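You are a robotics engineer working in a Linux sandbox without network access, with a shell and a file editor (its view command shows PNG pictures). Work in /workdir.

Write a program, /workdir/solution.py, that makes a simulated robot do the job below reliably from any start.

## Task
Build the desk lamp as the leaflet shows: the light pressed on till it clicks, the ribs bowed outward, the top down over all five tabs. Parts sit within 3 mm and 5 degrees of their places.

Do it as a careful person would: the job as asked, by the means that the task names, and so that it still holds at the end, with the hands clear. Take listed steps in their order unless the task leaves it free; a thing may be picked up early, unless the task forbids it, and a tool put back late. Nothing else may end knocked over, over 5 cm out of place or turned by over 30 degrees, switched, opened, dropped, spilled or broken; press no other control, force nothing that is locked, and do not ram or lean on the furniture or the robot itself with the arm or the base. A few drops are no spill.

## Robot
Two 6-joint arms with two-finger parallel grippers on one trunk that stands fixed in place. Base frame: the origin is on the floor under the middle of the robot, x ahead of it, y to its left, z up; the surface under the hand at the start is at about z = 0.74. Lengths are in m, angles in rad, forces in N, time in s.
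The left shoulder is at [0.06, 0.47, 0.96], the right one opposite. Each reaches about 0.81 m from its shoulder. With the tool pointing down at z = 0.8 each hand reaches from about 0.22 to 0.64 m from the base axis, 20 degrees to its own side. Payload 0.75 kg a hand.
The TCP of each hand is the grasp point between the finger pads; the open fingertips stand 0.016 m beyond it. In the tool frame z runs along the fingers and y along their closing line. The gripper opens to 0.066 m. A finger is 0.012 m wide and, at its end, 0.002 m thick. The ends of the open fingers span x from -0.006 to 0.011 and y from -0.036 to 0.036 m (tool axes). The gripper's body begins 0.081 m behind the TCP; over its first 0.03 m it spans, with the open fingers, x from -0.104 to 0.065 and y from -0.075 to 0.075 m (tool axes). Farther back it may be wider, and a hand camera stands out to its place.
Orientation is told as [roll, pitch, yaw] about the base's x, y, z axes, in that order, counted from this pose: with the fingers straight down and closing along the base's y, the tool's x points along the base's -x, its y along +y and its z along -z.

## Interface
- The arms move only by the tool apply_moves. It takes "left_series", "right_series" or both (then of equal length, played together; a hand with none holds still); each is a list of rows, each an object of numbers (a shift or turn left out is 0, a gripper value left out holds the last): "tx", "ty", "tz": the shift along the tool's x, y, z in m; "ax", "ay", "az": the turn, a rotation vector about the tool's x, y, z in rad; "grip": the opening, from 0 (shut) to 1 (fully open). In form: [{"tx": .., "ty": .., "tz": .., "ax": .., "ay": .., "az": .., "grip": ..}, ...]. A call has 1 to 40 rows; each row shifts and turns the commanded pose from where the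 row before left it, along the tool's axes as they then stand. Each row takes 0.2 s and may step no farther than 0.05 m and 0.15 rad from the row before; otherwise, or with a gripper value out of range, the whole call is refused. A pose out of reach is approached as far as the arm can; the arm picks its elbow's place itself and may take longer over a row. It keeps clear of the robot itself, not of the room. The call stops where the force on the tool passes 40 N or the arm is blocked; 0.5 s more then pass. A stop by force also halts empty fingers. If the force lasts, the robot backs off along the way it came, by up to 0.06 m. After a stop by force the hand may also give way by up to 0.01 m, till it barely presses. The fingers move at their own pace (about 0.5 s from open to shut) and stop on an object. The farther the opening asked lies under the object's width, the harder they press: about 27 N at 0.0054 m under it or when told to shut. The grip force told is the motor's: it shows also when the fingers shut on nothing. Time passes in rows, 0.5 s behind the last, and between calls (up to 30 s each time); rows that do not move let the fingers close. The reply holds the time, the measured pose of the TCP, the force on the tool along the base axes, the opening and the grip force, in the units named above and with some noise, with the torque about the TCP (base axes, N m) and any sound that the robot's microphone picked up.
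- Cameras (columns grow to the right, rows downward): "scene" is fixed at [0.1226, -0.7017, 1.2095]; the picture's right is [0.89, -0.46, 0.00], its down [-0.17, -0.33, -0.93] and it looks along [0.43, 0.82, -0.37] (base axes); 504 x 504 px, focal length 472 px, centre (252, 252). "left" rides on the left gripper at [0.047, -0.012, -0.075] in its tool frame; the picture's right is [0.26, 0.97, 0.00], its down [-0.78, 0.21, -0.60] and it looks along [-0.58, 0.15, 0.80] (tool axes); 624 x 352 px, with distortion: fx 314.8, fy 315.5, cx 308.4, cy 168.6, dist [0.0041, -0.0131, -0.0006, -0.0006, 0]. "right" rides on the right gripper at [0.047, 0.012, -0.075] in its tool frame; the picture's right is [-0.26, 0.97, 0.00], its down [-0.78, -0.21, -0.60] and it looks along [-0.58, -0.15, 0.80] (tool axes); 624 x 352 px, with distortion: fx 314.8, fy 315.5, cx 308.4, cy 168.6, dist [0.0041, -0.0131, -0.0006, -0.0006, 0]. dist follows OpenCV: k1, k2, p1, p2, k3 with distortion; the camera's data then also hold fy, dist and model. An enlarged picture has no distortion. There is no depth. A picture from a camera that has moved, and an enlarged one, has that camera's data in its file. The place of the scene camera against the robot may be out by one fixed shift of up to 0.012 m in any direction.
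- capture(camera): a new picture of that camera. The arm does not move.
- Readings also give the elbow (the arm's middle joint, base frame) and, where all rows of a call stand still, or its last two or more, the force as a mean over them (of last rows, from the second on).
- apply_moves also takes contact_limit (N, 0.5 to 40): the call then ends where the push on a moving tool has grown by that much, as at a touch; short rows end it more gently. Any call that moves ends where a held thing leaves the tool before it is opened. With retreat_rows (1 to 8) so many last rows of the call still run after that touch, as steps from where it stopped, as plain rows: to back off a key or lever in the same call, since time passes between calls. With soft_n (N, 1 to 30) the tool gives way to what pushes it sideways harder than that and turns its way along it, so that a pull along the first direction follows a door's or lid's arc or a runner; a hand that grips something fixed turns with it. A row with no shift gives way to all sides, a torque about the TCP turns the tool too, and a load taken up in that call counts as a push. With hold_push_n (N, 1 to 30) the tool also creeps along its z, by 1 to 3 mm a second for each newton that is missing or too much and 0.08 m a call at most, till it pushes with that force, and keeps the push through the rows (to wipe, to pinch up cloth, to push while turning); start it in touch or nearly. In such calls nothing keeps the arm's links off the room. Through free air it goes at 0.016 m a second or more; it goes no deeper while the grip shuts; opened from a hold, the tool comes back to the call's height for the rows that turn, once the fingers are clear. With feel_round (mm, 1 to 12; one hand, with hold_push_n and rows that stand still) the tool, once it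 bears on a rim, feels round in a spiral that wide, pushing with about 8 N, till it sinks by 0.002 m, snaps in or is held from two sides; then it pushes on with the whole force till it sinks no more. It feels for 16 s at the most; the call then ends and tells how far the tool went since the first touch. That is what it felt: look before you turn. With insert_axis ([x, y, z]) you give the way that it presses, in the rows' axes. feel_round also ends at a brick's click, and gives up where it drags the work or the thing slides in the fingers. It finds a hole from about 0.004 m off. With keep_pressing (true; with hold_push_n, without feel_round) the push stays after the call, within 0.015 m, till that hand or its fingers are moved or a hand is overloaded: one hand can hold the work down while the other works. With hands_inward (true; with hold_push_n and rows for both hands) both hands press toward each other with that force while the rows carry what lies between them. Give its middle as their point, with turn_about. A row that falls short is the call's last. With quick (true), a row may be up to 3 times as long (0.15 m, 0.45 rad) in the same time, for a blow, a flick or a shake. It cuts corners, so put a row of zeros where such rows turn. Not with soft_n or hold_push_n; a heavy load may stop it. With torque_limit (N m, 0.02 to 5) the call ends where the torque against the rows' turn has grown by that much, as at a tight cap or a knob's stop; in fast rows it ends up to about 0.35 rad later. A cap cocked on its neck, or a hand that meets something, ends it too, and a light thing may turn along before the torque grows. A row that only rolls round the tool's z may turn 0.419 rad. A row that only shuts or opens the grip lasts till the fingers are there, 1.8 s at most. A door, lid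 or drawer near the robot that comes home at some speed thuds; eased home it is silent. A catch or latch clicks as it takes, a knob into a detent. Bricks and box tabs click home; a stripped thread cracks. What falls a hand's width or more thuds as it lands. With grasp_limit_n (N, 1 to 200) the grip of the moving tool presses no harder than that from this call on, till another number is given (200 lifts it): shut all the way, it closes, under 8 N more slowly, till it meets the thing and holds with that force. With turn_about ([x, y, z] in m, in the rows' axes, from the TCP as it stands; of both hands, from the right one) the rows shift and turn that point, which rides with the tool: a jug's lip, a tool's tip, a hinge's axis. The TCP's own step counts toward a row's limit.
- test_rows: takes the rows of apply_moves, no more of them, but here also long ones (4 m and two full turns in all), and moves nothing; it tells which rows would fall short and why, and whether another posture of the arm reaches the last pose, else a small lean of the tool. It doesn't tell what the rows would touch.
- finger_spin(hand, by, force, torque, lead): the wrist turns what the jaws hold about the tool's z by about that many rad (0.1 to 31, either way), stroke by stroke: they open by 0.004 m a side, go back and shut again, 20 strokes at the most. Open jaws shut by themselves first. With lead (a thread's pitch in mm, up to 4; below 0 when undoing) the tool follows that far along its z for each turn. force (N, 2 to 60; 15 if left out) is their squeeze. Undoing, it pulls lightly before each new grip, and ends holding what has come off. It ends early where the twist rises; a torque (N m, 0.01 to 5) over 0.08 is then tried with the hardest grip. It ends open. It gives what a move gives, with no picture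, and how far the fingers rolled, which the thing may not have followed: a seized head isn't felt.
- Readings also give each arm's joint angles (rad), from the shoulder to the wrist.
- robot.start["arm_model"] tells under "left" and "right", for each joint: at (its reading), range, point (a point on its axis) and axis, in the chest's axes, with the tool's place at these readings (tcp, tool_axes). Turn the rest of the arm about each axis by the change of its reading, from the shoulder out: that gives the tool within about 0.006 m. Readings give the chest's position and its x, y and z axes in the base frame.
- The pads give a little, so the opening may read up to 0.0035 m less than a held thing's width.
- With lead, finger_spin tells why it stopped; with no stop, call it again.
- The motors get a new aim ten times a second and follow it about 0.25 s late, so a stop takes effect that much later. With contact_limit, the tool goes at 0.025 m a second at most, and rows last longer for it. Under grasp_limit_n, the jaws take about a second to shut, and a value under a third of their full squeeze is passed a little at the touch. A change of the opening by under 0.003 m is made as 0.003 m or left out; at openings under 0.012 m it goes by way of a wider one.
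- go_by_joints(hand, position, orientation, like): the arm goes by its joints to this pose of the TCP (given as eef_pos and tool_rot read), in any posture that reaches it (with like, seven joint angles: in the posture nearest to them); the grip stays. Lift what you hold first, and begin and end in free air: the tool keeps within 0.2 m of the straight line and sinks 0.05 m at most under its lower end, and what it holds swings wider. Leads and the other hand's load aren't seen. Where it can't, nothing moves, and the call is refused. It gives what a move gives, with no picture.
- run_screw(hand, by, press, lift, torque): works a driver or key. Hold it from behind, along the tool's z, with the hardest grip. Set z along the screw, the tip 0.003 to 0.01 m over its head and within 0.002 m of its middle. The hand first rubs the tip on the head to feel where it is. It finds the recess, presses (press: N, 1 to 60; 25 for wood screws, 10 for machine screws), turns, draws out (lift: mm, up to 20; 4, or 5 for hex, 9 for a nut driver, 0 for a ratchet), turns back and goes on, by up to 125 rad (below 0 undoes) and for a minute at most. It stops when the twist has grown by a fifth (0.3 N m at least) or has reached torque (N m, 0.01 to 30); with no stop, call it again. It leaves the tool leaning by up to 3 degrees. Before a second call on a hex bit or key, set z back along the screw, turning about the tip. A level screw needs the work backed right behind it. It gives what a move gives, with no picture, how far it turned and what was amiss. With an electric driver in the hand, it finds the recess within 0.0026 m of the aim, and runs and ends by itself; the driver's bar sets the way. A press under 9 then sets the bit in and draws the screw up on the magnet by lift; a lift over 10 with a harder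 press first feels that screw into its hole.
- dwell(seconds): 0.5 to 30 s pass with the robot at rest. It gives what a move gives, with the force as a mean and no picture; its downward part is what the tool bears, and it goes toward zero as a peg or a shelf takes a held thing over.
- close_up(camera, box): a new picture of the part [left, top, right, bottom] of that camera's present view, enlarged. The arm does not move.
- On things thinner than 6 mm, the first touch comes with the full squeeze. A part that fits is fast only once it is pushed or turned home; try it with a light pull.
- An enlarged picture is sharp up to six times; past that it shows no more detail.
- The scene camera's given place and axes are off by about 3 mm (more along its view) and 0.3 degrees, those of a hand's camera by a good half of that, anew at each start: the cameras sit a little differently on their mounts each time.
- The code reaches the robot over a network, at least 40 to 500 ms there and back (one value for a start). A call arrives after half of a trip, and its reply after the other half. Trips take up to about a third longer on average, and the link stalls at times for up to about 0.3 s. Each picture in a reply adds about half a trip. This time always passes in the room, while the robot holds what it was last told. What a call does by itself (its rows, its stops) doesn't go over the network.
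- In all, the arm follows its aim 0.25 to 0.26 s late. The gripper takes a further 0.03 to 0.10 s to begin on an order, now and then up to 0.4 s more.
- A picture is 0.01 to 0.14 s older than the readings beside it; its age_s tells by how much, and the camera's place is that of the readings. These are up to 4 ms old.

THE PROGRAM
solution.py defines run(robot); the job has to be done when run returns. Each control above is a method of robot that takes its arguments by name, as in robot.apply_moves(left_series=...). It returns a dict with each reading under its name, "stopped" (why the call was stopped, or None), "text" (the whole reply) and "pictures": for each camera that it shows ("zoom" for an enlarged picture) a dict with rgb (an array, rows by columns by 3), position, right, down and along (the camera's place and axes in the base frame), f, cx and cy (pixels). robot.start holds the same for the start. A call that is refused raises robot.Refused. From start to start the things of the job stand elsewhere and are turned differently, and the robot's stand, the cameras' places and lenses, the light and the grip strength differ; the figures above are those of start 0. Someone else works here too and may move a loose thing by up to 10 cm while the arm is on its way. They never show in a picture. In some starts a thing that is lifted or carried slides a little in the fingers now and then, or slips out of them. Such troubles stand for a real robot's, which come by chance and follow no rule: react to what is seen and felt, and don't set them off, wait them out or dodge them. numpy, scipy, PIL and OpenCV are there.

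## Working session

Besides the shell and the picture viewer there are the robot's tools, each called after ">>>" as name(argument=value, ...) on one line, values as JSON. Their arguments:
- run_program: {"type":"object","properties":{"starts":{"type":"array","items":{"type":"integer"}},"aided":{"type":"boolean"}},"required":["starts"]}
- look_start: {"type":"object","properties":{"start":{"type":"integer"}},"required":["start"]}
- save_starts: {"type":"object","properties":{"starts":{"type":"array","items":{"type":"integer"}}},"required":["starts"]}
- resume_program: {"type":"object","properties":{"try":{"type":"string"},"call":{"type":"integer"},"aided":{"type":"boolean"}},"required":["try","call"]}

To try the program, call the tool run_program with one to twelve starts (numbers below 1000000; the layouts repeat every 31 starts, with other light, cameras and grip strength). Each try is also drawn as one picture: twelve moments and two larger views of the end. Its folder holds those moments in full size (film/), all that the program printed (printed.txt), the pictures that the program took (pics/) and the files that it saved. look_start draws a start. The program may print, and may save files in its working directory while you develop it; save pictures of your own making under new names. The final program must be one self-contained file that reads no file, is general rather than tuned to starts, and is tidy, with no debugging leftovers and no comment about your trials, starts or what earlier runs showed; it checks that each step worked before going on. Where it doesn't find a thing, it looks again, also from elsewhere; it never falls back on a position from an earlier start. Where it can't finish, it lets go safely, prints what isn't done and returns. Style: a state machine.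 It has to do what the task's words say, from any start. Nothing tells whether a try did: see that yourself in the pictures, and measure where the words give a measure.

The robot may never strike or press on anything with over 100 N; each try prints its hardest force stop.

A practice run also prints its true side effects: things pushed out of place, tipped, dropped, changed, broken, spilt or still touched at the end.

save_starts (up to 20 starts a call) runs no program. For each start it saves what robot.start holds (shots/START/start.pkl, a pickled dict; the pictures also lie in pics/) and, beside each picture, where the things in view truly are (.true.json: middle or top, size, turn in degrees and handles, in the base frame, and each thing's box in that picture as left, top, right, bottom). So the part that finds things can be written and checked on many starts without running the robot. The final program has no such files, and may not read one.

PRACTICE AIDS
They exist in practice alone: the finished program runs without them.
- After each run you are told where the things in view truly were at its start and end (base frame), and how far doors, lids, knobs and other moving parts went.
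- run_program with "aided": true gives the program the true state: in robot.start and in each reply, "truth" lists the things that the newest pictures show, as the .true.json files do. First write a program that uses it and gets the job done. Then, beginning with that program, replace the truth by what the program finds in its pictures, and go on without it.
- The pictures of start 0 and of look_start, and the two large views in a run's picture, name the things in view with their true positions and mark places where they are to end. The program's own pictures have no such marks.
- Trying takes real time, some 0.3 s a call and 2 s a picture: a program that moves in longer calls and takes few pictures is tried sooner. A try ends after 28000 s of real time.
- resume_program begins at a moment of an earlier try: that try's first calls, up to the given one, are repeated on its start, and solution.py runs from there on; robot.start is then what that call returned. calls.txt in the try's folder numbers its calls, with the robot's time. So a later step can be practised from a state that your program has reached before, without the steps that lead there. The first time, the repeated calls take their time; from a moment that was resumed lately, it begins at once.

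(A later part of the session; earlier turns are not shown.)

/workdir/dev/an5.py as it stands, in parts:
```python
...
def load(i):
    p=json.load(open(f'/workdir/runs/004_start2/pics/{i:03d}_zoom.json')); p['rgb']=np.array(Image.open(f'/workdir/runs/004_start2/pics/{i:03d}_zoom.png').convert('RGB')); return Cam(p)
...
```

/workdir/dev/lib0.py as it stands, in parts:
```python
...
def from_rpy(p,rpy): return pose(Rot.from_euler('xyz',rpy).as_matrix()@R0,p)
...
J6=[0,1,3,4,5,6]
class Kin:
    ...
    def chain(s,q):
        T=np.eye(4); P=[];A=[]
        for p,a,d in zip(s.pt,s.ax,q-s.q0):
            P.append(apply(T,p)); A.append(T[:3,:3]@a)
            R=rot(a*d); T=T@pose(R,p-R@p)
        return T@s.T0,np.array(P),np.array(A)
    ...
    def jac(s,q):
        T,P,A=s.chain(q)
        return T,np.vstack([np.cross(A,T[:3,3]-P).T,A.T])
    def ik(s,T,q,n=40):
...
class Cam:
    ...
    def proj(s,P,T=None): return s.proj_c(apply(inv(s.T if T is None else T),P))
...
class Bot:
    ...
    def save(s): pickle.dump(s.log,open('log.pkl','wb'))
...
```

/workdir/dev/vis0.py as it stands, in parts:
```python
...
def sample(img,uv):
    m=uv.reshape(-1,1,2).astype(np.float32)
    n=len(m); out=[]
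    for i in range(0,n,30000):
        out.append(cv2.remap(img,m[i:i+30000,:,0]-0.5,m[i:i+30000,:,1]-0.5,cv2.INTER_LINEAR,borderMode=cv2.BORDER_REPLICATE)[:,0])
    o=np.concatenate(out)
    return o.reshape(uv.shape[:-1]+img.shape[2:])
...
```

View /workdir/my/m.png

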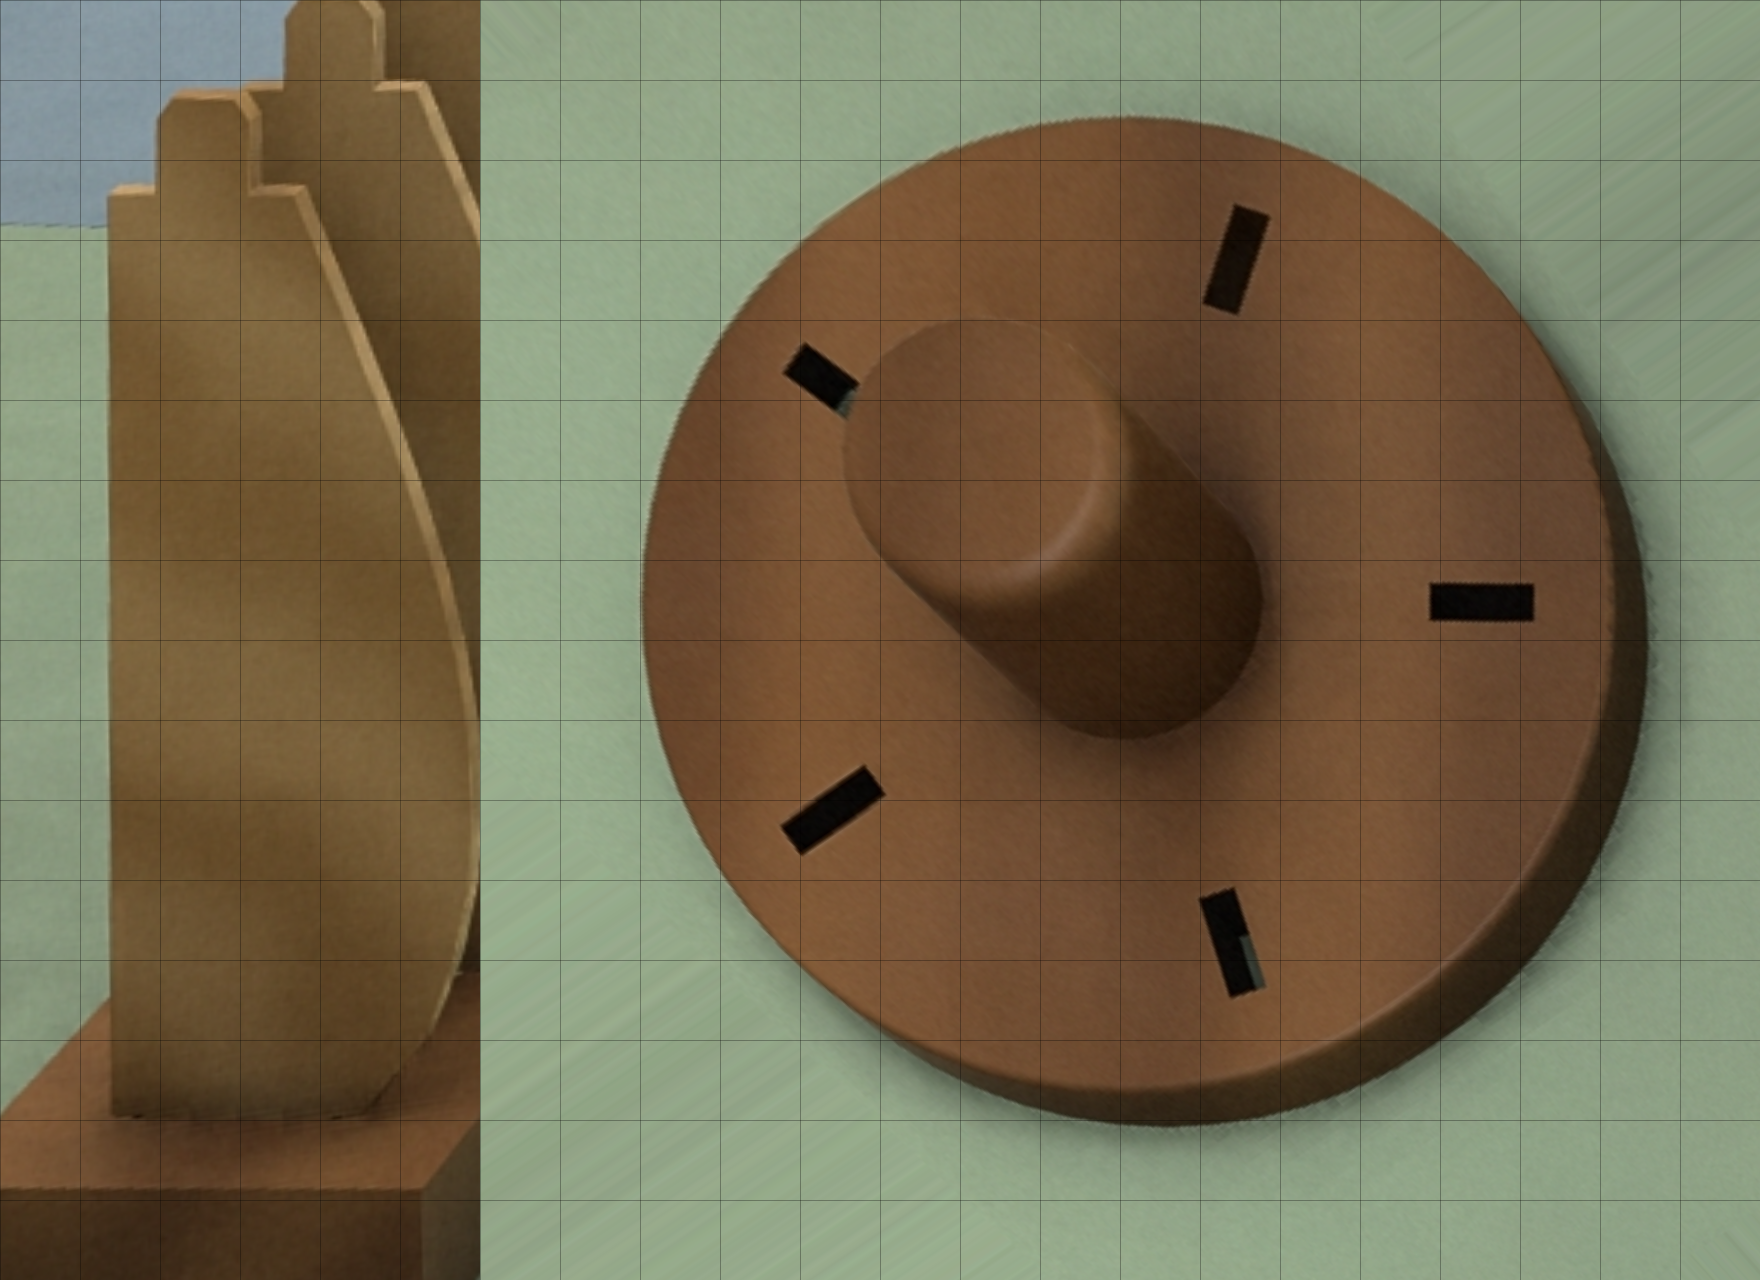

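```bash
cd /workdir/dev; cat > an6.py <<'E'
from vis0 import *
import sys,glob
np.set_printoptions(precision=3,suppress=True,linewidth=220)
for run,h in (('009_start12','left'),('009_start15','left'),('006_start0','left'),('006_start22','left'),('008_start0','right')):
    log=pickle.load(open(f'/workdir/runs/{run}/log.pkl','rb'))
    st=pickle.load(open('/workdir/shots/%s/start.pkl'%run.split('start')[1],'rb'))
    K=Kin(st,h); E=[];TAU=[]
    for e in log[1:]:
        if e[0]=='pic': continue
        q=np.array(e[1][h+'_joint angles'])[J6]
        qr=K.ik(from_rpy(e[1][h+'_eef_pos'],e[1][h+'_tool_rot']),q)[0]; qc=K.ik(e[2][h],q)[0]
        T,J=K.jac(qr); TAU.append(J.T@np.r_[e[1][h+'_wrist_force'],e[1][h+'_moment']]); E.append(qc-qr)
    E=np.array(E);TAU=np.array(TAU)
    print(run)
    for j in range(6):
        a=np.polyfit(E[:,j],TAU[:,j],1); print('  j',j,'kp %.1f zero %.1f mrad  rms %.3f  corr %.2f range %.1f..%.1f'%(-a[0],-a[1]/a[0]*1000,np.std(np.polyval(a,E[:,j])-TAU[:,j]),np.corrcoef(E[:,j],TAU[:,j])[0,1],*np.percentile(E[:,j]*1000,[10,90])))
for h in ('left','right'):
    K=Kin(st,h); print(h); T,P,A=K.chain(np.zeros(6)); print(P,A,T,sep='\n')
# top view from scene cameras
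from PIL import Image
ims=[]
for s in (19,12,20,6):
  for z in (0.74,0.8335):
    d=pickle.load(open(f'/workdir/shots/{s}/start.pkl','rb')); cam=Cam(d['pictures']['scene'])
    y,x=np.meshgrid(np.arange(0.8,-0.8,-0.002),np.arange(0.9,-0.0,-0.002))
    im=sample(cam.rgb,cam.proj(np.stack([x,y,0*x+z],-1))).copy()
    im=(255*(im/255.)**0.6).astype(np.uint8)
    im[::50]=(255,0,0); im[:,::50]=(255,0,0); ims.append(im)
Image.fromarray(np.vstack([np.hstack(ims[i:i+2]) for i in range(0,8,2)])).save('/workdir/my/m.png')
E
python3 an6.py
```

```text
009_start12
  j 0 kp 5.9 zero -2.5 mrad  rms 0.164  corr -0.17 range -6.4..5.1
  j 1 kp 15.2 zero -3.4 mrad  rms 0.308  corr -0.33 range -24.6..-4.5
  j 2 kp 72.4 zero -6.9 mrad  rms 0.395  corr -0.78 range -18.4..-1.2
  j 3 kp 7.5 zero -0.5 mrad  rms 0.091  corr -0.21 range -2.8..3.4
  j 4 kp 13.6 zero 14.9 mrad  rms 0.326  corr -0.13 range -5.2..2.7
  j 5 kp 4.5 zero 0.3 mrad  rms 0.027  corr -0.65 range -6.8..6.7
009_start15
  j 0 kp 22.7 zero -0.7 mrad  rms 0.224  corr -0.41 range -5.8..4.8
  j 1 kp 11.5 zero -11.3 mrad  rms 0.385  corr -0.30 range -31.3..-6.7
  j 2 kp 88.8 zero -6.5 mrad  rms 0.497  corr -0.78 range -15.3..1.1
  j 3 kp 2.8 zero 2.6 mrad  rms 0.111  corr -0.07 range -2.5..4.4
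  j 4 kp 9.4 zero -4.6 mrad  rms 0.481  corr -0.07 range -7.1..2.0
  j 5 kp 3.3 zero -0.2 mrad  rms 0.026  corr -0.49 range -7.3..4.7
006_start0
  j 0 kp 16.8 zero -2.1 mrad  rms 0.275  corr -0.28 range -4.3..6.0
  j 1 kp -7.0 zero -28.7 mrad  rms 0.363  corr 0.20 range -37.5..-11.0
  j 2 kp 103.0 zero -9.3 mrad  rms 0.560  corr -0.79 range -15.8..1.9
  j 3 kp -5.2 zero 5.3 mrad  rms 0.100  corr 0.19 range -4.2..4.3
  j 4 kp -80.2 zero 1.3 mrad  rms 0.613  corr 0.46 range -6.3..3.2
  j 5 kp 3.6 zero 2.4 mrad  rms 0.031  corr -0.62 range -9.2..9.5
006_start22
  j 0 kp 16.9 zero -0.1 mrad  rms 0.279  corr -0.20 range -3.5..4.5
  j 1 kp -23.0 zero -25.4 mrad  rms 0.248  corr 0.74 range -38.5..-8.0
  j 2 kp 54.7 zero -11.4 mrad  rms 0.601  corr -0.72 range -22.0..6.5
  j 3 kp 8.6 zero -0.0 mrad  rms 0.138  corr -0.18 range -2.3..3.1
  j 4 kp -56.1 zero 4.8 mrad  rms 0.609  corr 0.51 range -8.2..7.5
  j 5 kp 5.1 zero 0.9 mrad  rms 0.020  corr -0.90 range -9.4..8.8
008_start0
  j 0 kp 14.6 zero 1.8 mrad  rms 0.223  corr -0.13 range -1.6..3.6
  j 1 kp 2.4 zero 54.8 mrad  rms 0.308  corr -0.04 range -20.4..-10.1
  j 2 kp 37.2 zero -10.7 mrad  rms 0.395  corr -0.41 range -19.0..-11.2
  j 3 kp -14.5 zero 0.9 mrad  rms 0.103  corr 0.16 range -0.5..1.7
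  j 4 kp 42.4 zero 3.9 mrad  rms 0.204  corr -0.52 range 0.8..7.9
  j 5 kp 5.2 zero 1.6 mrad  rms 0.024  corr -0.61 range -3.5..3.1
left
[[0.06  0.47  0.912]
 [0.06  0.47  0.96 ]
 [0.12  0.47  1.26 ]
 [0.12  0.47  1.46 ]
 [0.12  0.47  1.56 ]
 [0.12  0.47  1.665]]
[[ 0.  0. -1.]
 [-0.  1.  0.]
 [-0.  1.  0.]
 [-0. -0. -1.]
 [-0.  1. -0.]
 [-0. -0. -1.]]
[[ 1.     0.001 -0.001  0.12 ]
 [-0.001  1.     0.     0.47 ]
 [ 0.001 -0.     1.     1.76 ]
 [ 0.     0.     0.     1.   ]]
right
[[ 0.06  -0.47   0.912]
 [ 0.06  -0.47   0.96 ]
 [ 0.12  -0.47   1.26 ]
 [ 0.12  -0.47   1.46 ]
 [ 0.12  -0.47   1.56 ]
 [ 0.12  -0.47   1.665]]
[[ 0.  0.  1.]
 [-0.  1.  0.]
 [-0.  1. -0.]
 [ 0.  0.  1.]
 [-0.  1.  0.]
 [ 0. -0.  1.]]
[[ 1.    -0.001 -0.001  0.12 ]
 [ 0.001  1.    -0.    -0.47 ]
 [ 0.001  0.     1.     1.76 ]
 [ 0.     0.     0.     1.   ]]
```

View /workdir/my/m.png

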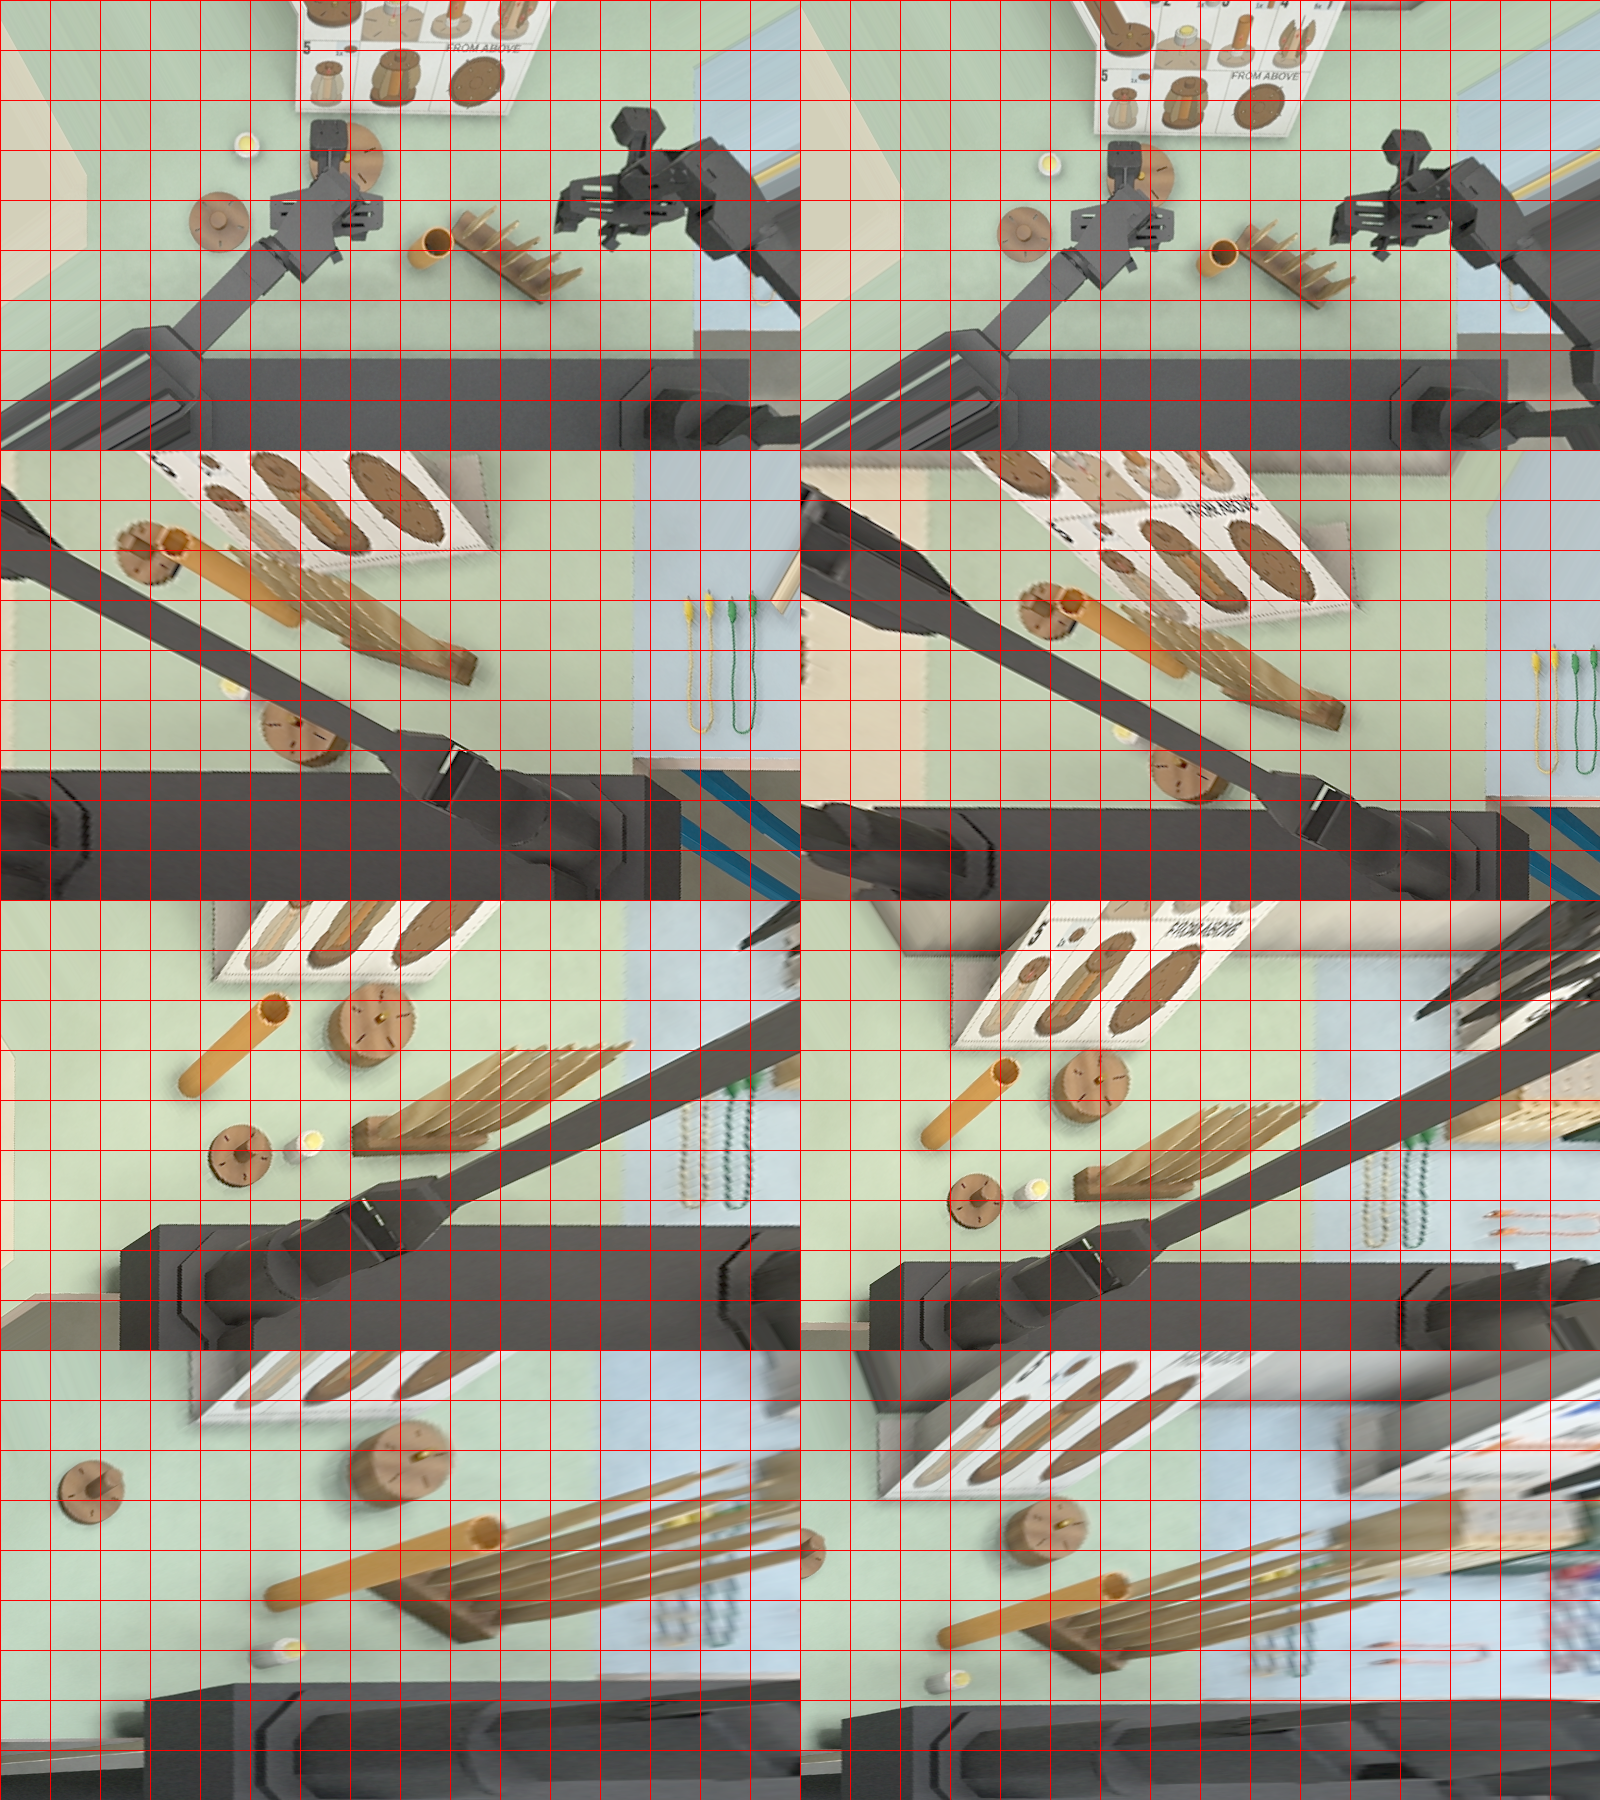

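```bash
cd /workdir/dev; df -h /workdir | tail -1; cat > p1_core.py <<'E'
import cv2
import numpy as np
from scipy import ndimage
from scipy.optimize import least_squares
from scipy.spatial.transform import Rotation

MM = 0.001
DEG = np.pi / 180
UP = np.array([0.0, 0.0, 1.0])
DOWNWARD = np.diag([-1.0, 1.0, -1.0])
TABLE = 0.74


class Trouble(Exception):
    """A step did not work out; the state machine decides whether to try it again."""


# ---------------------------------------------------------------- poses

def rot(vector):
    return cv2.Rodrigues(np.asarray(vector, float))[0]


def rot_x(a):
    c, s = np.cos(a), np.sin(a)
    return np.array([[1, 0, 0], [0, c, -s], [0, s, c]])


def rot_y(a):
    c, s = np.cos(a), np.sin(a)
    return np.array([[c, 0, s], [0, 1, 0], [-s, 0, c]])


def rot_z(a):
    c, s = np.cos(a), np.sin(a)
    return np.array([[c, -s, 0], [s, c, 0], [0, 0, 1]])


def rotvec(R):
    return Rotation.from_matrix(R).as_rotvec()


def pose(R=None, p=(0, 0, 0)):
    T = np.eye(4)
    if R is not None:
        T[:3, :3] = R
    T[:3, 3] = p
    return T


def flat_pose(x, y, z, yaw=0.0):
    return pose(rot_z(yaw), (x, y, z))


def inverse(T):
    return pose(T[:3, :3].T, -T[:3, :3].T @ T[:3, 3])


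def carry(T, points):
    return np.asarray(points, float) @ T[:3, :3].T + T[:3, 3]


def motion(x):
    """The pose for a shift x[:3] and a rotation vector x[3:]."""
    return pose(rot(x[3:]), x[:3])


def difference(A, B):
    """Shift and rotation vector that lead from A to B, in A's axes."""
    D = inverse(A) @ B
    return np.r_[D[:3, 3], rotvec(D[:3, :3])]


def shifted(T, by):
    return pose(T[:3, :3], T[:3, 3] + by)


def yaw_of(T):
    return np.arctan2(T[1, 0], T[0, 0])


def tilt_of(T):
    return np.arccos(np.clip(abs(T[2, 2]), 0, 1))


def wrap(angle, period=2 * np.pi):
    return (angle + period / 2) % period - period / 2


def norm(v):
    return np.linalg.norm(v, axis=-1)


def unit(v):
    return v / np.maximum(norm(v), 1e-12)[..., None]


def tool_axes(yaw, lean=0.0):
    """Fingers down with the camera looking along yaw; lean swings the fingers that way too."""
    return rot_z(yaw) @ rot_y(-lean) @ DOWNWARD


def between(A, B, step=0.02, turn=0.1):
    """Evenly spaced poses from A (left out) to B."""
    v, d = rotvec(A[:3, :3].T @ B[:3, :3]), B[:3, 3] - A[:3, 3]
    n = max(1, int(np.ceil(max(norm(d) / step, norm(v) / turn))))
    return [pose(A[:3, :3] @ rot(v * k / n), A[:3, 3] + d * k / n) for k in range(1, n + 1)]


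def camera_pose(data):
    u, _, v = np.linalg.svd(np.c_[data["right"], data["down"], data["along"]])
    return pose(u @ v, data["position"])


# ---------------------------------------------------------------- arm geometry

UPPER_ARM = np.array([0.06, 0.0, 0.3])
FOREARM, HAND = 0.3, 0.2
WRIST_REACH = 0.595
JOINT_LOW = np.array([-3.0, -1.75, 0.1, -3.0, 0.15, -2.97])
JOINT_HIGH = np.array([3.0, 1.18, 3.0, 3.0, 2.14, 2.97])


def forward(shoulder, q):
    upper = rot_z(q[0]) @ rot_y(q[1])
    fore = upper @ rot_y(q[2])
    hand = fore @ rot_z(q[3]) @ rot_y(q[4]) @ rot_z(q[5])
    return pose(hand, shoulder + upper @ UPPER_ARM + fore[:, 2] * FOREARM + hand[:, 2] * HAND)


def backward(shoulder, T):
    """Joint angles for a tool pose, elbow up; a wrist beyond reach gives the stretched arm."""
    w = T[:3, 3] - T[:3, 2] * HAND - shoulder
    length, kink = norm(UPPER_ARM), np.arctan2(UPPER_ARM[0], UPPER_ARM[2])
    bend = np.arccos(np.clip((w @ w - length ** 2 - FOREARM ** 2) / (2 * length * FOREARM), -1, 1))
    rise = np.arctan2(FOREARM * np.sin(bend), length + FOREARM * np.cos(bend))
    q = [np.arctan2(w[1], w[0]), np.arctan2(np.hypot(w[0], w[1]), w[2]) - rise - kink, bend + kink]
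    R = (rot_z(q[0]) @ rot_y(q[1] + q[2])).T @ T[:3, :3]
    return np.array(q + [np.arctan2(R[1, 2], R[0, 2]), np.arccos(np.clip(R[2, 2], -1, 1)),
                         np.arctan2(R[2, 1], -R[2, 0])])


def levers(q):
    """How far the weight beyond shoulder, elbow and wrist hangs out, as a measure of their load."""
    upper = UPPER_ARM[0] * np.cos(q[1]) + UPPER_ARM[2] * np.sin(q[1])
    fore = FOREARM * np.sin(q[1] + q[2])
    hand = 0.4 * HAND * np.sin(q[1] + q[2] + q[4])
    return np.array([0.0, upper + 0.7 * (fore + hand), fore + hand, 0.0, hand, 0.0])
E
cat > devlog.py <<'E'
"""Development-only logging wrapper around the robot."""
import pickle, json, numpy as np, glob, os
from PIL import Image
class Logged:
    def __init__(s,robot):
        s._r=robot; s.start=robot.start; s.Refused=robot.Refused; s.log=[]; s.n=0; s.tag=''
    def __getattr__(s,name):
        f=getattr(s._r,name)
        def call(**k):
            s.n+=1
            r=f(**k)
            e={a:b for a,b in r.items() if a!='pictures'}
            e['pictures']={c:{a:b for a,b in p.items() if a!='rgb'} for c,p in (r.get('pictures') or {}).items()}
            s.log.append((s.n,name,k,e,s.tag)); return r
        return call
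    def save(s):
        st={a:b for a,b in s.start.items() if a!='pictures'}
        st['pictures']={c:{a:b for a,b in p.items() if a!='rgb'} for c,p in (s.start.get('pictures') or {}).items()}
        pickle.dump((st,s.log),open('log.pkl','wb'))
def load(run):
    st,log=pickle.load(open(f'/workdir/runs/{run}/log.pkl','rb'))
    files=sorted(f for f in glob.glob(f'/workdir/runs/{run}/pics/*.png') if not os.path.basename(f).startswith('000_'))
    pics=[]; last=st
    for n,name,k,e,tag in log:
        if 'time_s' in e: last=e
        for c,p in e['pictures'].items():
            pics.append(dict(p,hand=k['camera'],tag=tag,n=n,truth=e.get('truth'),last=last,file=files[len(pics)]))
    return st,log,pics
def rgb(p):
    if 'rgb' not in p: p['rgb']=np.array(Image.open(p['file']).convert('RGB'))
    return p
E
cd /workdir; cat > solution.py <<'E'
import sys; sys.path.insert(0,'/workdir/dev')
from p1_core import *
from devlog import Logged
def run(robot):
    robot=Logged(robot); st=robot.start
    SH={'left':np.array([0.06,0.47,0.96]),'right':np.array([0.06,-0.47,0.96])}
    rd=lambda r,h:pose(Rotation.from_euler('xyz',r[h+'_tool_rot']).as_matrix()@DOWNWARD,r[h+'_eef_pos'])
    M={h:inverse(rd(st,h))@camera_pose(st['pictures'][h]) for h in SH}
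    th={t['name']:t for t in st['truth']}
    def ok(h,T):
        q=backward(SH[h],T); return norm(T[:3,3]-T[:3,2]*HAND-SH[h])<0.595 and (q>JOINT_LOW).all() and (q<JOINT_HIGH).all()
    def go(h,T):
        q=backward(SH[h],T)*(np.array([-1,1,1,-1,1,-1]) if h=='left' else 1)
        try: robot.go_by_joints(hand=h,position=T[:3,3].tolist(),orientation=Rotation.from_matrix(T[:3,:3]@DOWNWARD).as_euler('xyz').tolist(),like=np.insert(q,2,0).tolist()); return True
        except robot.Refused as e: print('refused',h,T[:3,3],e); return False
    def look(h,c,dist,dyaw,lean,half,tag):
        yaw=np.arctan2(*(c-SH[h])[1::-1])+dyaw
        for k in range(12):
            R=tool_axes(yaw,lean+0.07*k); aim=R@M[h][:3,:3]@unit(np.array([0,-0.12,1]))
            T=pose(R,c-aim*dist-R@M[h][:3,3])
            if ok(h,T) and T[2,3]>0.94: break
        else: return
        if not go(h,T): return
        robot.tag=tag; p=st['pictures'][h]; w=p['f']*half/dist; u,v=p['cx'],p['cy']-0.12*p['f']
        robot.close_up(camera=h,box=[int(u-w),int(max(0,v-w)),int(u+w),int(v+w)])
    try:
        go('right',pose(tool_axes(0,-0.25),[0.29,-0.33,1.08]))
        robot.tag='survey'; robot.capture(camera='right')
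        for y,yaw in ((0.12,-0.35),(0.15,0.05),(0.36,0),(0.56,0)):
            go('left',pose(tool_axes(yaw,-0.25),[0.28,y,1.08])); robot.capture(camera='left')
        go('right',pose(tool_axes(0.1,-0.25),[0.28,-0.14,1.08])); robot.capture(camera='right')
        c=np.r_[th['lamp base']['centre'][:2],0.762]
        for d,dy,le in ((0.33,0,-0.1),(0.33,-0.6,0.2),(0.33,0.5,0.3)): look('right',c,d,dy,le,0.11,'base')
        ribs=[t for t in st['truth'] if t['name']=='plywood rib']; cb=np.mean([t['centre'] for t in ribs],0)
        look('right',cb,0.33,0,-0.1,0.16,'block'); look('right',cb,0.33,0.8,0.2,0.16,'block')
        go('right',pose(tool_axes(0,0),[0.3,-0.4,1.05]))
        for d,dy,le in ((0.3,0,-0.3),(0.3,-0.9,-0.1),(0.3,0.9,-0.1),(0.38,0,0.3),(0.3,1.7,-0.1),(0.3,-1.7,-0.1)): look('left',c,d,dy,le,0.11,'base')
        for n,half in (('puck light',0.06),('shade tube',0.11),('lamp top',0.09)):
            if n in th:
                look('left',np.array(th[n]['centre']),0.3,0,-0.2,half,n.split()[1] if n!='puck light' else 'puck')
    finally: robot.save()
E
```

```text
/dev/vda        252G  1.6G   80G   2% /
```

>>> run_program(starts=[1,3,4,5,6,8,12,19,21,24,26,30], aided=true)

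```text
start 1: the program ran to its end; ended at 31 s after 29 calls; force stops 0; side effects: none; picture: runs/010_start1/film.png
truly, at the start (base frame, m): lamp base middle [0.53, 0.079, 0.756], turned -87.0 degrees; shade tube middle [0.359, 0.116, 0.795], turned -89.0 degrees; plywood rib middle [0.466, -0.159, 0.816], turned 168.0 degrees; plywood rib middle [0.456, -0.204, 0.816], turned 168.0 degrees; plywood rib middle [0.447, -0.249, 0.816], turned 168.0 degrees; plywood rib middle [0.437, -0.294, 0.816], turned 168.0 degrees; plywood rib middle [0.428, -0.339, 0.816], turned 168.0 degrees; lamp top middle [0.456, 0.291, 0.753], turned -80.0 degrees; puck light middle [0.587, -0.049, 0.753], turned -113.0 degrees; slotted block middle [0.453, -0.251, 0.75], turned -102.0 degrees
truly, at the end (base frame, m): lamp base middle [0.53, 0.079, 0.756], turned -87.0 degrees; shade tube middle [0.359, 0.116, 0.795], turned -89.0 degrees; plywood rib middle [0.466, -0.159, 0.816], turned 168.0 degrees; plywood rib middle [0.456, -0.204, 0.816], turned 168.0 degrees; plywood rib middle [0.447, -0.249, 0.816], turned 168.0 degrees; plywood rib middle [0.437, -0.294, 0.816], turned 168.0 degrees; plywood rib middle [0.428, -0.339, 0.816], turned 168.0 degrees; lamp top middle [0.456, 0.291, 0.753], turned -80.0 degrees; puck light middle [0.587, -0.049, 0.753], turned -113.0 degrees; slotted block middle [0.453, -0.251, 0.75], turned -102.0 degrees

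start 3: the program ran to its end; ended at 42 s after 37 calls; force stops 0; side effects: none; picture: runs/010_start3/film.png
truly, at the start (base frame, m): lamp base middle [0.416, 0.034, 0.756], turned 138.0 degrees; shade tube middle [0.576, 0.037, 0.795], turned -25.0 degrees; plywood rib middle [0.398, -0.123, 0.816], turned -169.0 degrees; plywood rib middle [0.407, -0.168, 0.816], turned -169.0 degrees; plywood rib middle [0.416, -0.213, 0.816], turned -169.0 degrees; plywood rib middle [0.425, -0.258, 0.816], turned -169.0 degrees; plywood rib middle [0.434, -0.303, 0.816], turned -169.0 degrees; lamp top middle [0.674, 0.299, 0.753], turned 114.0 degrees; puck light middle [0.487, 0.238, 0.753], turned 58.0 degrees; slotted block middle [0.422, -0.212, 0.75], turned -79.0 degrees
truly, at the end (base frame, m): lamp base middle [0.416, 0.034, 0.756], turned 138.0 degrees; shade tube middle [0.576, 0.037, 0.795], turned -25.0 degrees; plywood rib middle [0.398, -0.123, 0.816], turned -169.0 degrees; plywood rib middle [0.407, -0.168, 0.816], turned -169.0 degrees; plywood rib middle [0.416, -0.213, 0.816], turned -169.0 degrees; plywood rib middle [0.425, -0.258, 0.816], turned -169.0 degrees; plywood rib middle [0.434, -0.303, 0.816], turned -169.0 degrees; lamp top middle [0.674, 0.299, 0.753], turned 114.0 degrees; puck light middle [0.487, 0.238, 0.753], turned 58.0 degrees; slotted block middle [0.422, -0.212, 0.75], turned -79.0 degrees; leaflet middle [0.784, -0.036, 0.873], turned -95.0 degrees

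start 4: the program ran to its end; ended at 26 s after 29 calls; force stops 0; side effects: none; picture: runs/010_start4/film.png
truly, at the start (base frame, m): lamp base middle [0.586, 0.119, 0.756], turned -97.0 degrees; shade tube middle [0.339, 0.233, 0.795], turned 1.0 degrees; plywood rib middle [0.404, 0.058, 0.816], turned 167.0 degrees; plywood rib middle [0.393, 0.013, 0.816], turned 167.0 degrees; plywood rib middle [0.383, -0.032, 0.816], turned 167.0 degrees; plywood rib middle [0.372, -0.077, 0.816], turned 167.0 degrees; plywood rib middle [0.362, -0.121, 0.816], turned 167.0 degrees; lamp top middle [0.589, 0.347, 0.753], turned -100.0 degrees; puck light middle [0.448, 0.148, 0.753], turned -143.0 degrees; slotted block middle [0.389, -0.033, 0.75], turned -103.0 degrees
truly, at the end (base frame, m): lamp base middle [0.586, 0.119, 0.756], turned -97.0 degrees; shade tube middle [0.339, 0.233, 0.795], turned 1.0 degrees; plywood rib middle [0.404, 0.058, 0.816], turned 167.0 degrees; plywood rib middle [0.393, 0.013, 0.816], turned 167.0 degrees; plywood rib middle [0.383, -0.032, 0.816], turned 167.0 degrees; plywood rib middle [0.372, -0.077, 0.816], turned 167.0 degrees; plywood rib middle [0.362, -0.121, 0.816], turned 167.0 degrees; lamp top middle [0.589, 0.347, 0.753], turned -100.0 degrees; puck light middle [0.448, 0.148, 0.753], turned -143.0 degrees; leaflet middle [0.804, 0.125, 0.873], turned -92.0 degrees; slotted block middle [0.389, -0.033, 0.75], turned -103.0 degrees

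start 5: the program ran to its end; ended at 33 s after 29 calls; force stops 0; side effects: none; picture: runs/010_start5/film.png
truly, at the start (base frame, m): lamp base middle [0.579, 0.13, 0.756], turned -130.0 degrees; shade tube middle [0.413, 0.049, 0.795], turned -73.0 degrees; plywood rib middle [0.3, -0.053, 0.816], turned -146.0 degrees; plywood rib middle [0.325, -0.091, 0.816], turned -146.0 degrees; plywood rib middle [0.351, -0.129, 0.816], turned -146.0 degrees; plywood rib middle [0.377, -0.167, 0.816], turned -146.0 degrees; plywood rib middle [0.403, -0.206, 0.816], turned -146.0 degrees; lamp top middle [0.457, 0.501, 0.753], turned -91.0 degrees; puck light middle [0.328, 0.219, 0.753], turned 13.0 degrees; slotted block middle [0.357, -0.126, 0.75], turned -56.0 degrees
truly, at the end (base frame, m): lamp base middle [0.579, 0.13, 0.756], turned -130.0 degrees; shade tube middle [0.413, 0.049, 0.795], turned -73.0 degrees; plywood rib middle [0.3, -0.053, 0.816], turned -146.0 degrees; plywood rib middle [0.325, -0.091, 0.816], turned -146.0 degrees; plywood rib middle [0.351, -0.129, 0.816], turned -146.0 degrees; plywood rib middle [0.377, -0.167, 0.816], turned -146.0 degrees; plywood rib middle [0.403, -0.206, 0.816], turned -146.0 degrees; lamp top middle [0.457, 0.501, 0.753], turned -91.0 degrees; puck light middle [0.328, 0.219, 0.753], turned 13.0 degrees; slotted block middle [0.357, -0.126, 0.75], turned -56.0 degrees

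start 6: the program ran to its end; ended at 23 s after 27 calls; force stops 0; side effects: none; picture: runs/010_start6/film.png
truly, at the start (base frame, m): lamp base middle [0.619, 0.098, 0.756], turned 81.0 degrees; shade tube middle [0.385, 0.279, 0.795], turned -164.0 degrees; plywood rib middle [0.42, 0.099, 0.816], turned 148.0 degrees; plywood rib middle [0.396, 0.06, 0.816], turned 148.0 degrees; plywood rib middle [0.372, 0.021, 0.816], turned 148.0 degrees; plywood rib middle [0.348, -0.018, 0.816], turned 148.0 degrees; plywood rib middle [0.323, -0.057, 0.816], turned 148.0 degrees; lamp top middle [0.591, 0.643, 0.753], turned 50.0 degrees; puck light middle [0.271, 0.311, 0.753], turned -42.0 degrees; slotted block middle [0.378, 0.018, 0.75], turned -122.0 degrees
truly, at the end (base frame, m): lamp base middle [0.619, 0.098, 0.756], turned 81.0 degrees; shade tube middle [0.385, 0.279, 0.795], turned -164.0 degrees; plywood rib middle [0.42, 0.099, 0.816], turned 148.0 degrees; plywood rib middle [0.396, 0.06, 0.816], turned 148.0 degrees; plywood rib middle [0.372, 0.021, 0.816], turned 148.0 degrees; plywood rib middle [0.348, -0.018, 0.816], turned 148.0 degrees; plywood rib middle [0.323, -0.057, 0.816], turned 148.0 degrees; lamp top middle [0.591, 0.643, 0.753], turned 50.0 degrees; puck light middle [0.271, 0.311, 0.753], turned -42.0 degrees

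start 8: the program ran to its end; ended at 32 s after 33 calls; force stops 0; side effects: none; picture: runs/010_start8/film.png
truly, at the start (base frame, m): lamp base middle [0.407, -0.032, 0.756], turned -63.0 degrees; shade tube middle [0.353, 0.183, 0.795], turned -128.0 degrees; plywood rib middle [0.56, -0.181, 0.816], turned 175.0 degrees; plywood rib middle [0.556, -0.227, 0.816], turned 175.0 degrees; plywood rib middle [0.553, -0.273, 0.816], turned 175.0 degrees; plywood rib middle [0.549, -0.318, 0.816], turned 175.0 degrees; plywood rib middle [0.545, -0.364, 0.816], turned 175.0 degrees; lamp top middle [0.509, 0.365, 0.753], turned 125.0 degrees; puck light middle [0.464, 0.155, 0.753], turned -118.0 degrees; slotted block middle [0.559, -0.273, 0.75], turned -95.0 degrees; leaflet middle [0.761, 0.048, 0.873], turned -95.0 degrees
truly, at the end (base frame, m): lamp base middle [0.407, -0.032, 0.756], turned -63.0 degrees; shade tube middle [0.353, 0.183, 0.795], turned -128.0 degrees; plywood rib middle [0.56, -0.181, 0.816], turned 175.0 degrees; plywood rib middle [0.556, -0.227, 0.816], turned 175.0 degrees; plywood rib middle [0.553, -0.273, 0.816], turned 175.0 degrees; plywood rib middle [0.549, -0.318, 0.816], turned 175.0 degrees; plywood rib middle [0.545, -0.364, 0.816], turned 175.0 degrees; lamp top middle [0.509, 0.365, 0.753], turned 125.0 degrees; puck light middle [0.464, 0.155, 0.753], turned -118.0 degrees; slotted block middle [0.559, -0.273, 0.75], turned -95.0 degrees

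start 12: the program ran to its end; ended at 41 s after 39 calls; force stops 0; side effects: none; picture: runs/010_start12/film.png
truly, at the start (base frame, m): lamp base middle [0.325, 0.133, 0.756], turned -176.0 degrees; shade tube middle [0.561, 0.191, 0.795], turned -163.0 degrees; plywood rib middle [0.501, 0.036, 0.816], turned 164.0 degrees; plywood rib middle [0.488, -0.009, 0.816], turned 164.0 degrees; plywood rib middle [0.475, -0.053, 0.816], turned 164.0 degrees; plywood rib middle [0.462, -0.097, 0.816], turned 164.0 degrees; plywood rib middle [0.449, -0.141, 0.816], turned 164.0 degrees; lamp top middle [0.673, 0.46, 0.753], turned -41.0 degrees; puck light middle [0.398, 0.263, 0.753], turned -61.0 degrees; slotted block middle [0.482, -0.055, 0.75], turned -106.0 degrees
truly, at the end (base frame, m): lamp base middle [0.325, 0.133, 0.756], turned -176.0 degrees; shade tube middle [0.561, 0.191, 0.795], turned -163.0 degrees; plywood rib middle [0.501, 0.036, 0.816], turned 164.0 degrees; plywood rib middle [0.488, -0.009, 0.816], turned 164.0 degrees; plywood rib middle [0.475, -0.053, 0.816], turned 164.0 degrees; plywood rib middle [0.462, -0.097, 0.816], turned 164.0 degrees; plywood rib middle [0.449, -0.141, 0.816], turned 164.0 degrees; lamp top middle [0.673, 0.46, 0.753], turned -41.0 degrees; puck light middle [0.398, 0.263, 0.753], turned -61.0 degrees

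start 19: the program ran to its end; ended at 29 s after 29 calls; force stops 0; side effects: none; picture: runs/010_start19/film.png
truly, at the start (base frame, m): lamp base middle [0.564, 0.117, 0.756], turned 93.0 degrees; shade tube middle [0.383, -0.035, 0.795], turned 88.0 degrees; plywood rib middle [0.424, -0.116, 0.816], turned 144.0 degrees; plywood rib middle [0.397, -0.153, 0.816], turned 144.0 degrees; plywood rib middle [0.37, -0.19, 0.816], turned 144.0 degrees; plywood rib middle [0.343, -0.227, 0.816], turned 144.0 degrees; plywood rib middle [0.316, -0.265, 0.816], turned 144.0 degrees; lamp top middle [0.447, 0.367, 0.753], turned 58.0 degrees; puck light middle [0.594, 0.311, 0.753], turned 105.0 degrees; slotted block middle [0.375, -0.194, 0.75], turned -126.0 degrees
truly, at the end (base frame, m): lamp base middle [0.564, 0.117, 0.756], turned 93.0 degrees; shade tube middle [0.383, -0.035, 0.795], turned 88.0 degrees; plywood rib middle [0.424, -0.116, 0.816], turned 144.0 degrees; plywood rib middle [0.397, -0.153, 0.816], turned 144.0 degrees; plywood rib middle [0.37, -0.19, 0.816], turned 144.0 degrees; plywood rib middle [0.343, -0.227, 0.816], turned 144.0 degrees; plywood rib middle [0.316, -0.265, 0.816], turned 144.0 degrees; lamp top middle [0.447, 0.367, 0.753], turned 58.0 degrees; puck light middle [0.594, 0.311, 0.753], turned 105.0 degrees; slotted block middle [0.375, -0.194, 0.75], turned -126.0 degrees

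start 21: the program ran to its end; ended at 27 s after 33 calls; force stops 0; side effects: none; picture: runs/010_start21/film.png
truly, at the start (base frame, m): lamp base middle [0.485, -0.008, 0.756], turned -93.0 degrees; shade tube middle [0.241, 0.079, 0.795], turned -14.0 degrees; plywood rib middle [0.613, -0.158, 0.816], turned 148.0 degrees; plywood rib middle [0.589, -0.197, 0.816], turned 148.0 degrees; plywood rib middle [0.564, -0.236, 0.816], turned 148.0 degrees; plywood rib middle [0.54, -0.275, 0.816], turned 148.0 degrees; plywood rib middle [0.515, -0.314, 0.816], turned 148.0 degrees; lamp top middle [0.51, 0.173, 0.753], turned 52.0 degrees; puck light middle [0.349, 0.329, 0.753], turned -135.0 degrees; slotted block middle [0.57, -0.24, 0.75], turned -122.0 degrees
truly, at the end (base frame, m): lamp base middle [0.485, -0.008, 0.756], turned -93.0 degrees; shade tube middle [0.241, 0.079, 0.795], turned -14.0 degrees; plywood rib middle [0.613, -0.158, 0.816], turned 148.0 degrees; plywood rib middle [0.589, -0.197, 0.816], turned 148.0 degrees; plywood rib middle [0.564, -0.236, 0.816], turned 148.0 degrees; plywood rib middle [0.54, -0.275, 0.816], turned 148.0 degrees; plywood rib middle [0.515, -0.314, 0.816], turned 148.0 degrees; lamp top middle [0.51, 0.173, 0.753], turned 52.0 degrees; puck light middle [0.349, 0.329, 0.753], turned -135.0 degrees; leaflet middle [0.802, -0.029, 0.873], turned -87.0 degrees; slotted block middle [0.57, -0.24, 0.75], turned -122.0 degrees

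start 24: the program ran to its end; ended at 43 s after 39 calls; force stops 0; side effects: none; picture: runs/010_start24/film.png
truly, at the start (base frame, m): lamp base middle [0.371, 0.072, 0.756], turned 165.0 degrees; shade tube middle [0.519, -0.102, 0.795], turned 162.0 degrees; plywood rib middle [0.375, -0.214, 0.816], turned -144.0 degrees; plywood rib middle [0.402, -0.251, 0.816], turned -144.0 degrees; plywood rib middle [0.429, -0.288, 0.816], turned -144.0 degrees; plywood rib middle [0.457, -0.325, 0.816], turned -144.0 degrees; plywood rib middle [0.484, -0.362, 0.816], turned -144.0 degrees; lamp top middle [0.364, 0.283, 0.753], turned 30.0 degrees; puck light middle [0.336, -0.097, 0.753], turned 62.0 degrees; slotted block middle [0.435, -0.284, 0.75], turned -54.0 degrees
truly, at the end (base frame, m): lamp base middle [0.371, 0.072, 0.756], turned 165.0 degrees; shade tube middle [0.519, -0.102, 0.795], turned 162.0 degrees; plywood rib middle [0.375, -0.214, 0.816], turned -144.0 degrees; plywood rib middle [0.402, -0.251, 0.816], turned -144.0 degrees; plywood rib middle [0.429, -0.288, 0.816], turned -144.0 degrees; plywood rib middle [0.457, -0.325, 0.816], turned -144.0 degrees; plywood rib middle [0.484, -0.362, 0.816], turned -144.0 degrees; lamp top middle [0.364, 0.283, 0.753], turned 30.0 degrees; puck light middle [0.336, -0.097, 0.753], turned 62.0 degrees; slotted block middle [0.435, -0.284, 0.75], turned -54.0 degrees

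start 26: the program ran to its end; ended at 39 s after 35 calls; force stops 0; side effects: none; picture: runs/010_start26/film.png
truly, at the start (base frame, m): lamp base middle [0.439, 0.013, 0.756], turned 27.0 degrees; shade tube middle [0.632, 0.048, 0.795], turned 13.0 degrees; plywood rib middle [0.358, -0.155, 0.816], turned -153.0 degrees; plywood rib middle [0.379, -0.195, 0.816], turned -153.0 degrees; plywood rib middle [0.4, -0.236, 0.816], turned -153.0 degrees; plywood rib middle [0.421, -0.277, 0.816], turned -153.0 degrees; plywood rib middle [0.443, -0.318, 0.816], turned -153.0 degrees; lamp top middle [0.582, 0.348, 0.753], turned 113.0 degrees; puck light middle [0.629, 0.212, 0.753], turned -111.0 degrees; slotted block middle [0.406, -0.233, 0.75], turned -63.0 degrees
truly, at the end (base frame, m): lamp base middle [0.439, 0.013, 0.756], turned 27.0 degrees; shade tube middle [0.632, 0.048, 0.795], turned 13.0 degrees; plywood rib middle [0.358, -0.155, 0.816], turned -153.0 degrees; plywood rib middle [0.379, -0.195, 0.816], turned -153.0 degrees; plywood rib middle [0.4, -0.236, 0.816], turned -153.0 degrees; plywood rib middle [0.421, -0.277, 0.816], turned -153.0 degrees; plywood rib middle [0.443, -0.318, 0.816], turned -153.0 degrees; lamp top middle [0.582, 0.348, 0.753], turned 113.0 degrees; puck light middle [0.629, 0.212, 0.753], turned -111.0 degrees; slotted block middle [0.406, -0.233, 0.75], turned -63.0 degrees; leaflet middle [0.795, 0.109, 0.873], turned -94.0 degrees

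start 30: the program ran to its end; ended at 49 s after 35 calls; force stops 0; side effects: none; picture: runs/010_start30/film.png
truly, at the start (base frame, m): lamp base middle [0.409, 0.266, 0.756], turned 90.0 degrees; shade tube middle [0.549, 0.186, 0.795], turned -28.0 degrees; plywood rib middle [0.476, -0.022, 0.816], turned 160.0 degrees; plywood rib middle [0.461, -0.065, 0.816], turned 160.0 degrees; plywood rib middle [0.445, -0.109, 0.816], turned 160.0 degrees; plywood rib middle [0.43, -0.152, 0.816], turned 160.0 degrees; plywood rib middle [0.415, -0.195, 0.816], turned 160.0 degrees; lamp top middle [0.547, 0.502, 0.753], turned 128.0 degrees; puck light middle [0.365, 0.058, 0.753], turned -165.0 degrees; slotted block middle [0.452, -0.111, 0.75], turned -110.0 degrees; leaflet middle [0.749, 0.236, 0.873], turned -89.0 degrees
truly, at the end (base frame, m): lamp base middle [0.409, 0.266, 0.756], turned 90.0 degrees; shade tube middle [0.549, 0.186, 0.795], turned -28.0 degrees; plywood rib middle [0.476, -0.022, 0.816], turned 160.0 degrees; plywood rib middle [0.461, -0.065, 0.816], turned 160.0 degrees; plywood rib middle [0.445, -0.109, 0.816], turned 160.0 degrees; plywood rib middle [0.43, -0.152, 0.816], turned 160.0 degrees; plywood rib middle [0.415, -0.195, 0.816], turned 160.0 degrees; lamp top middle [0.547, 0.502, 0.753], turned 128.0 degrees; puck light middle [0.365, 0.058, 0.753], turned -165.0 degrees; leaflet middle [0.749, 0.236, 0.873], turned -89.0 degrees; slotted block middle [0.452, -0.111, 0.75], turned -110.0 degrees
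```

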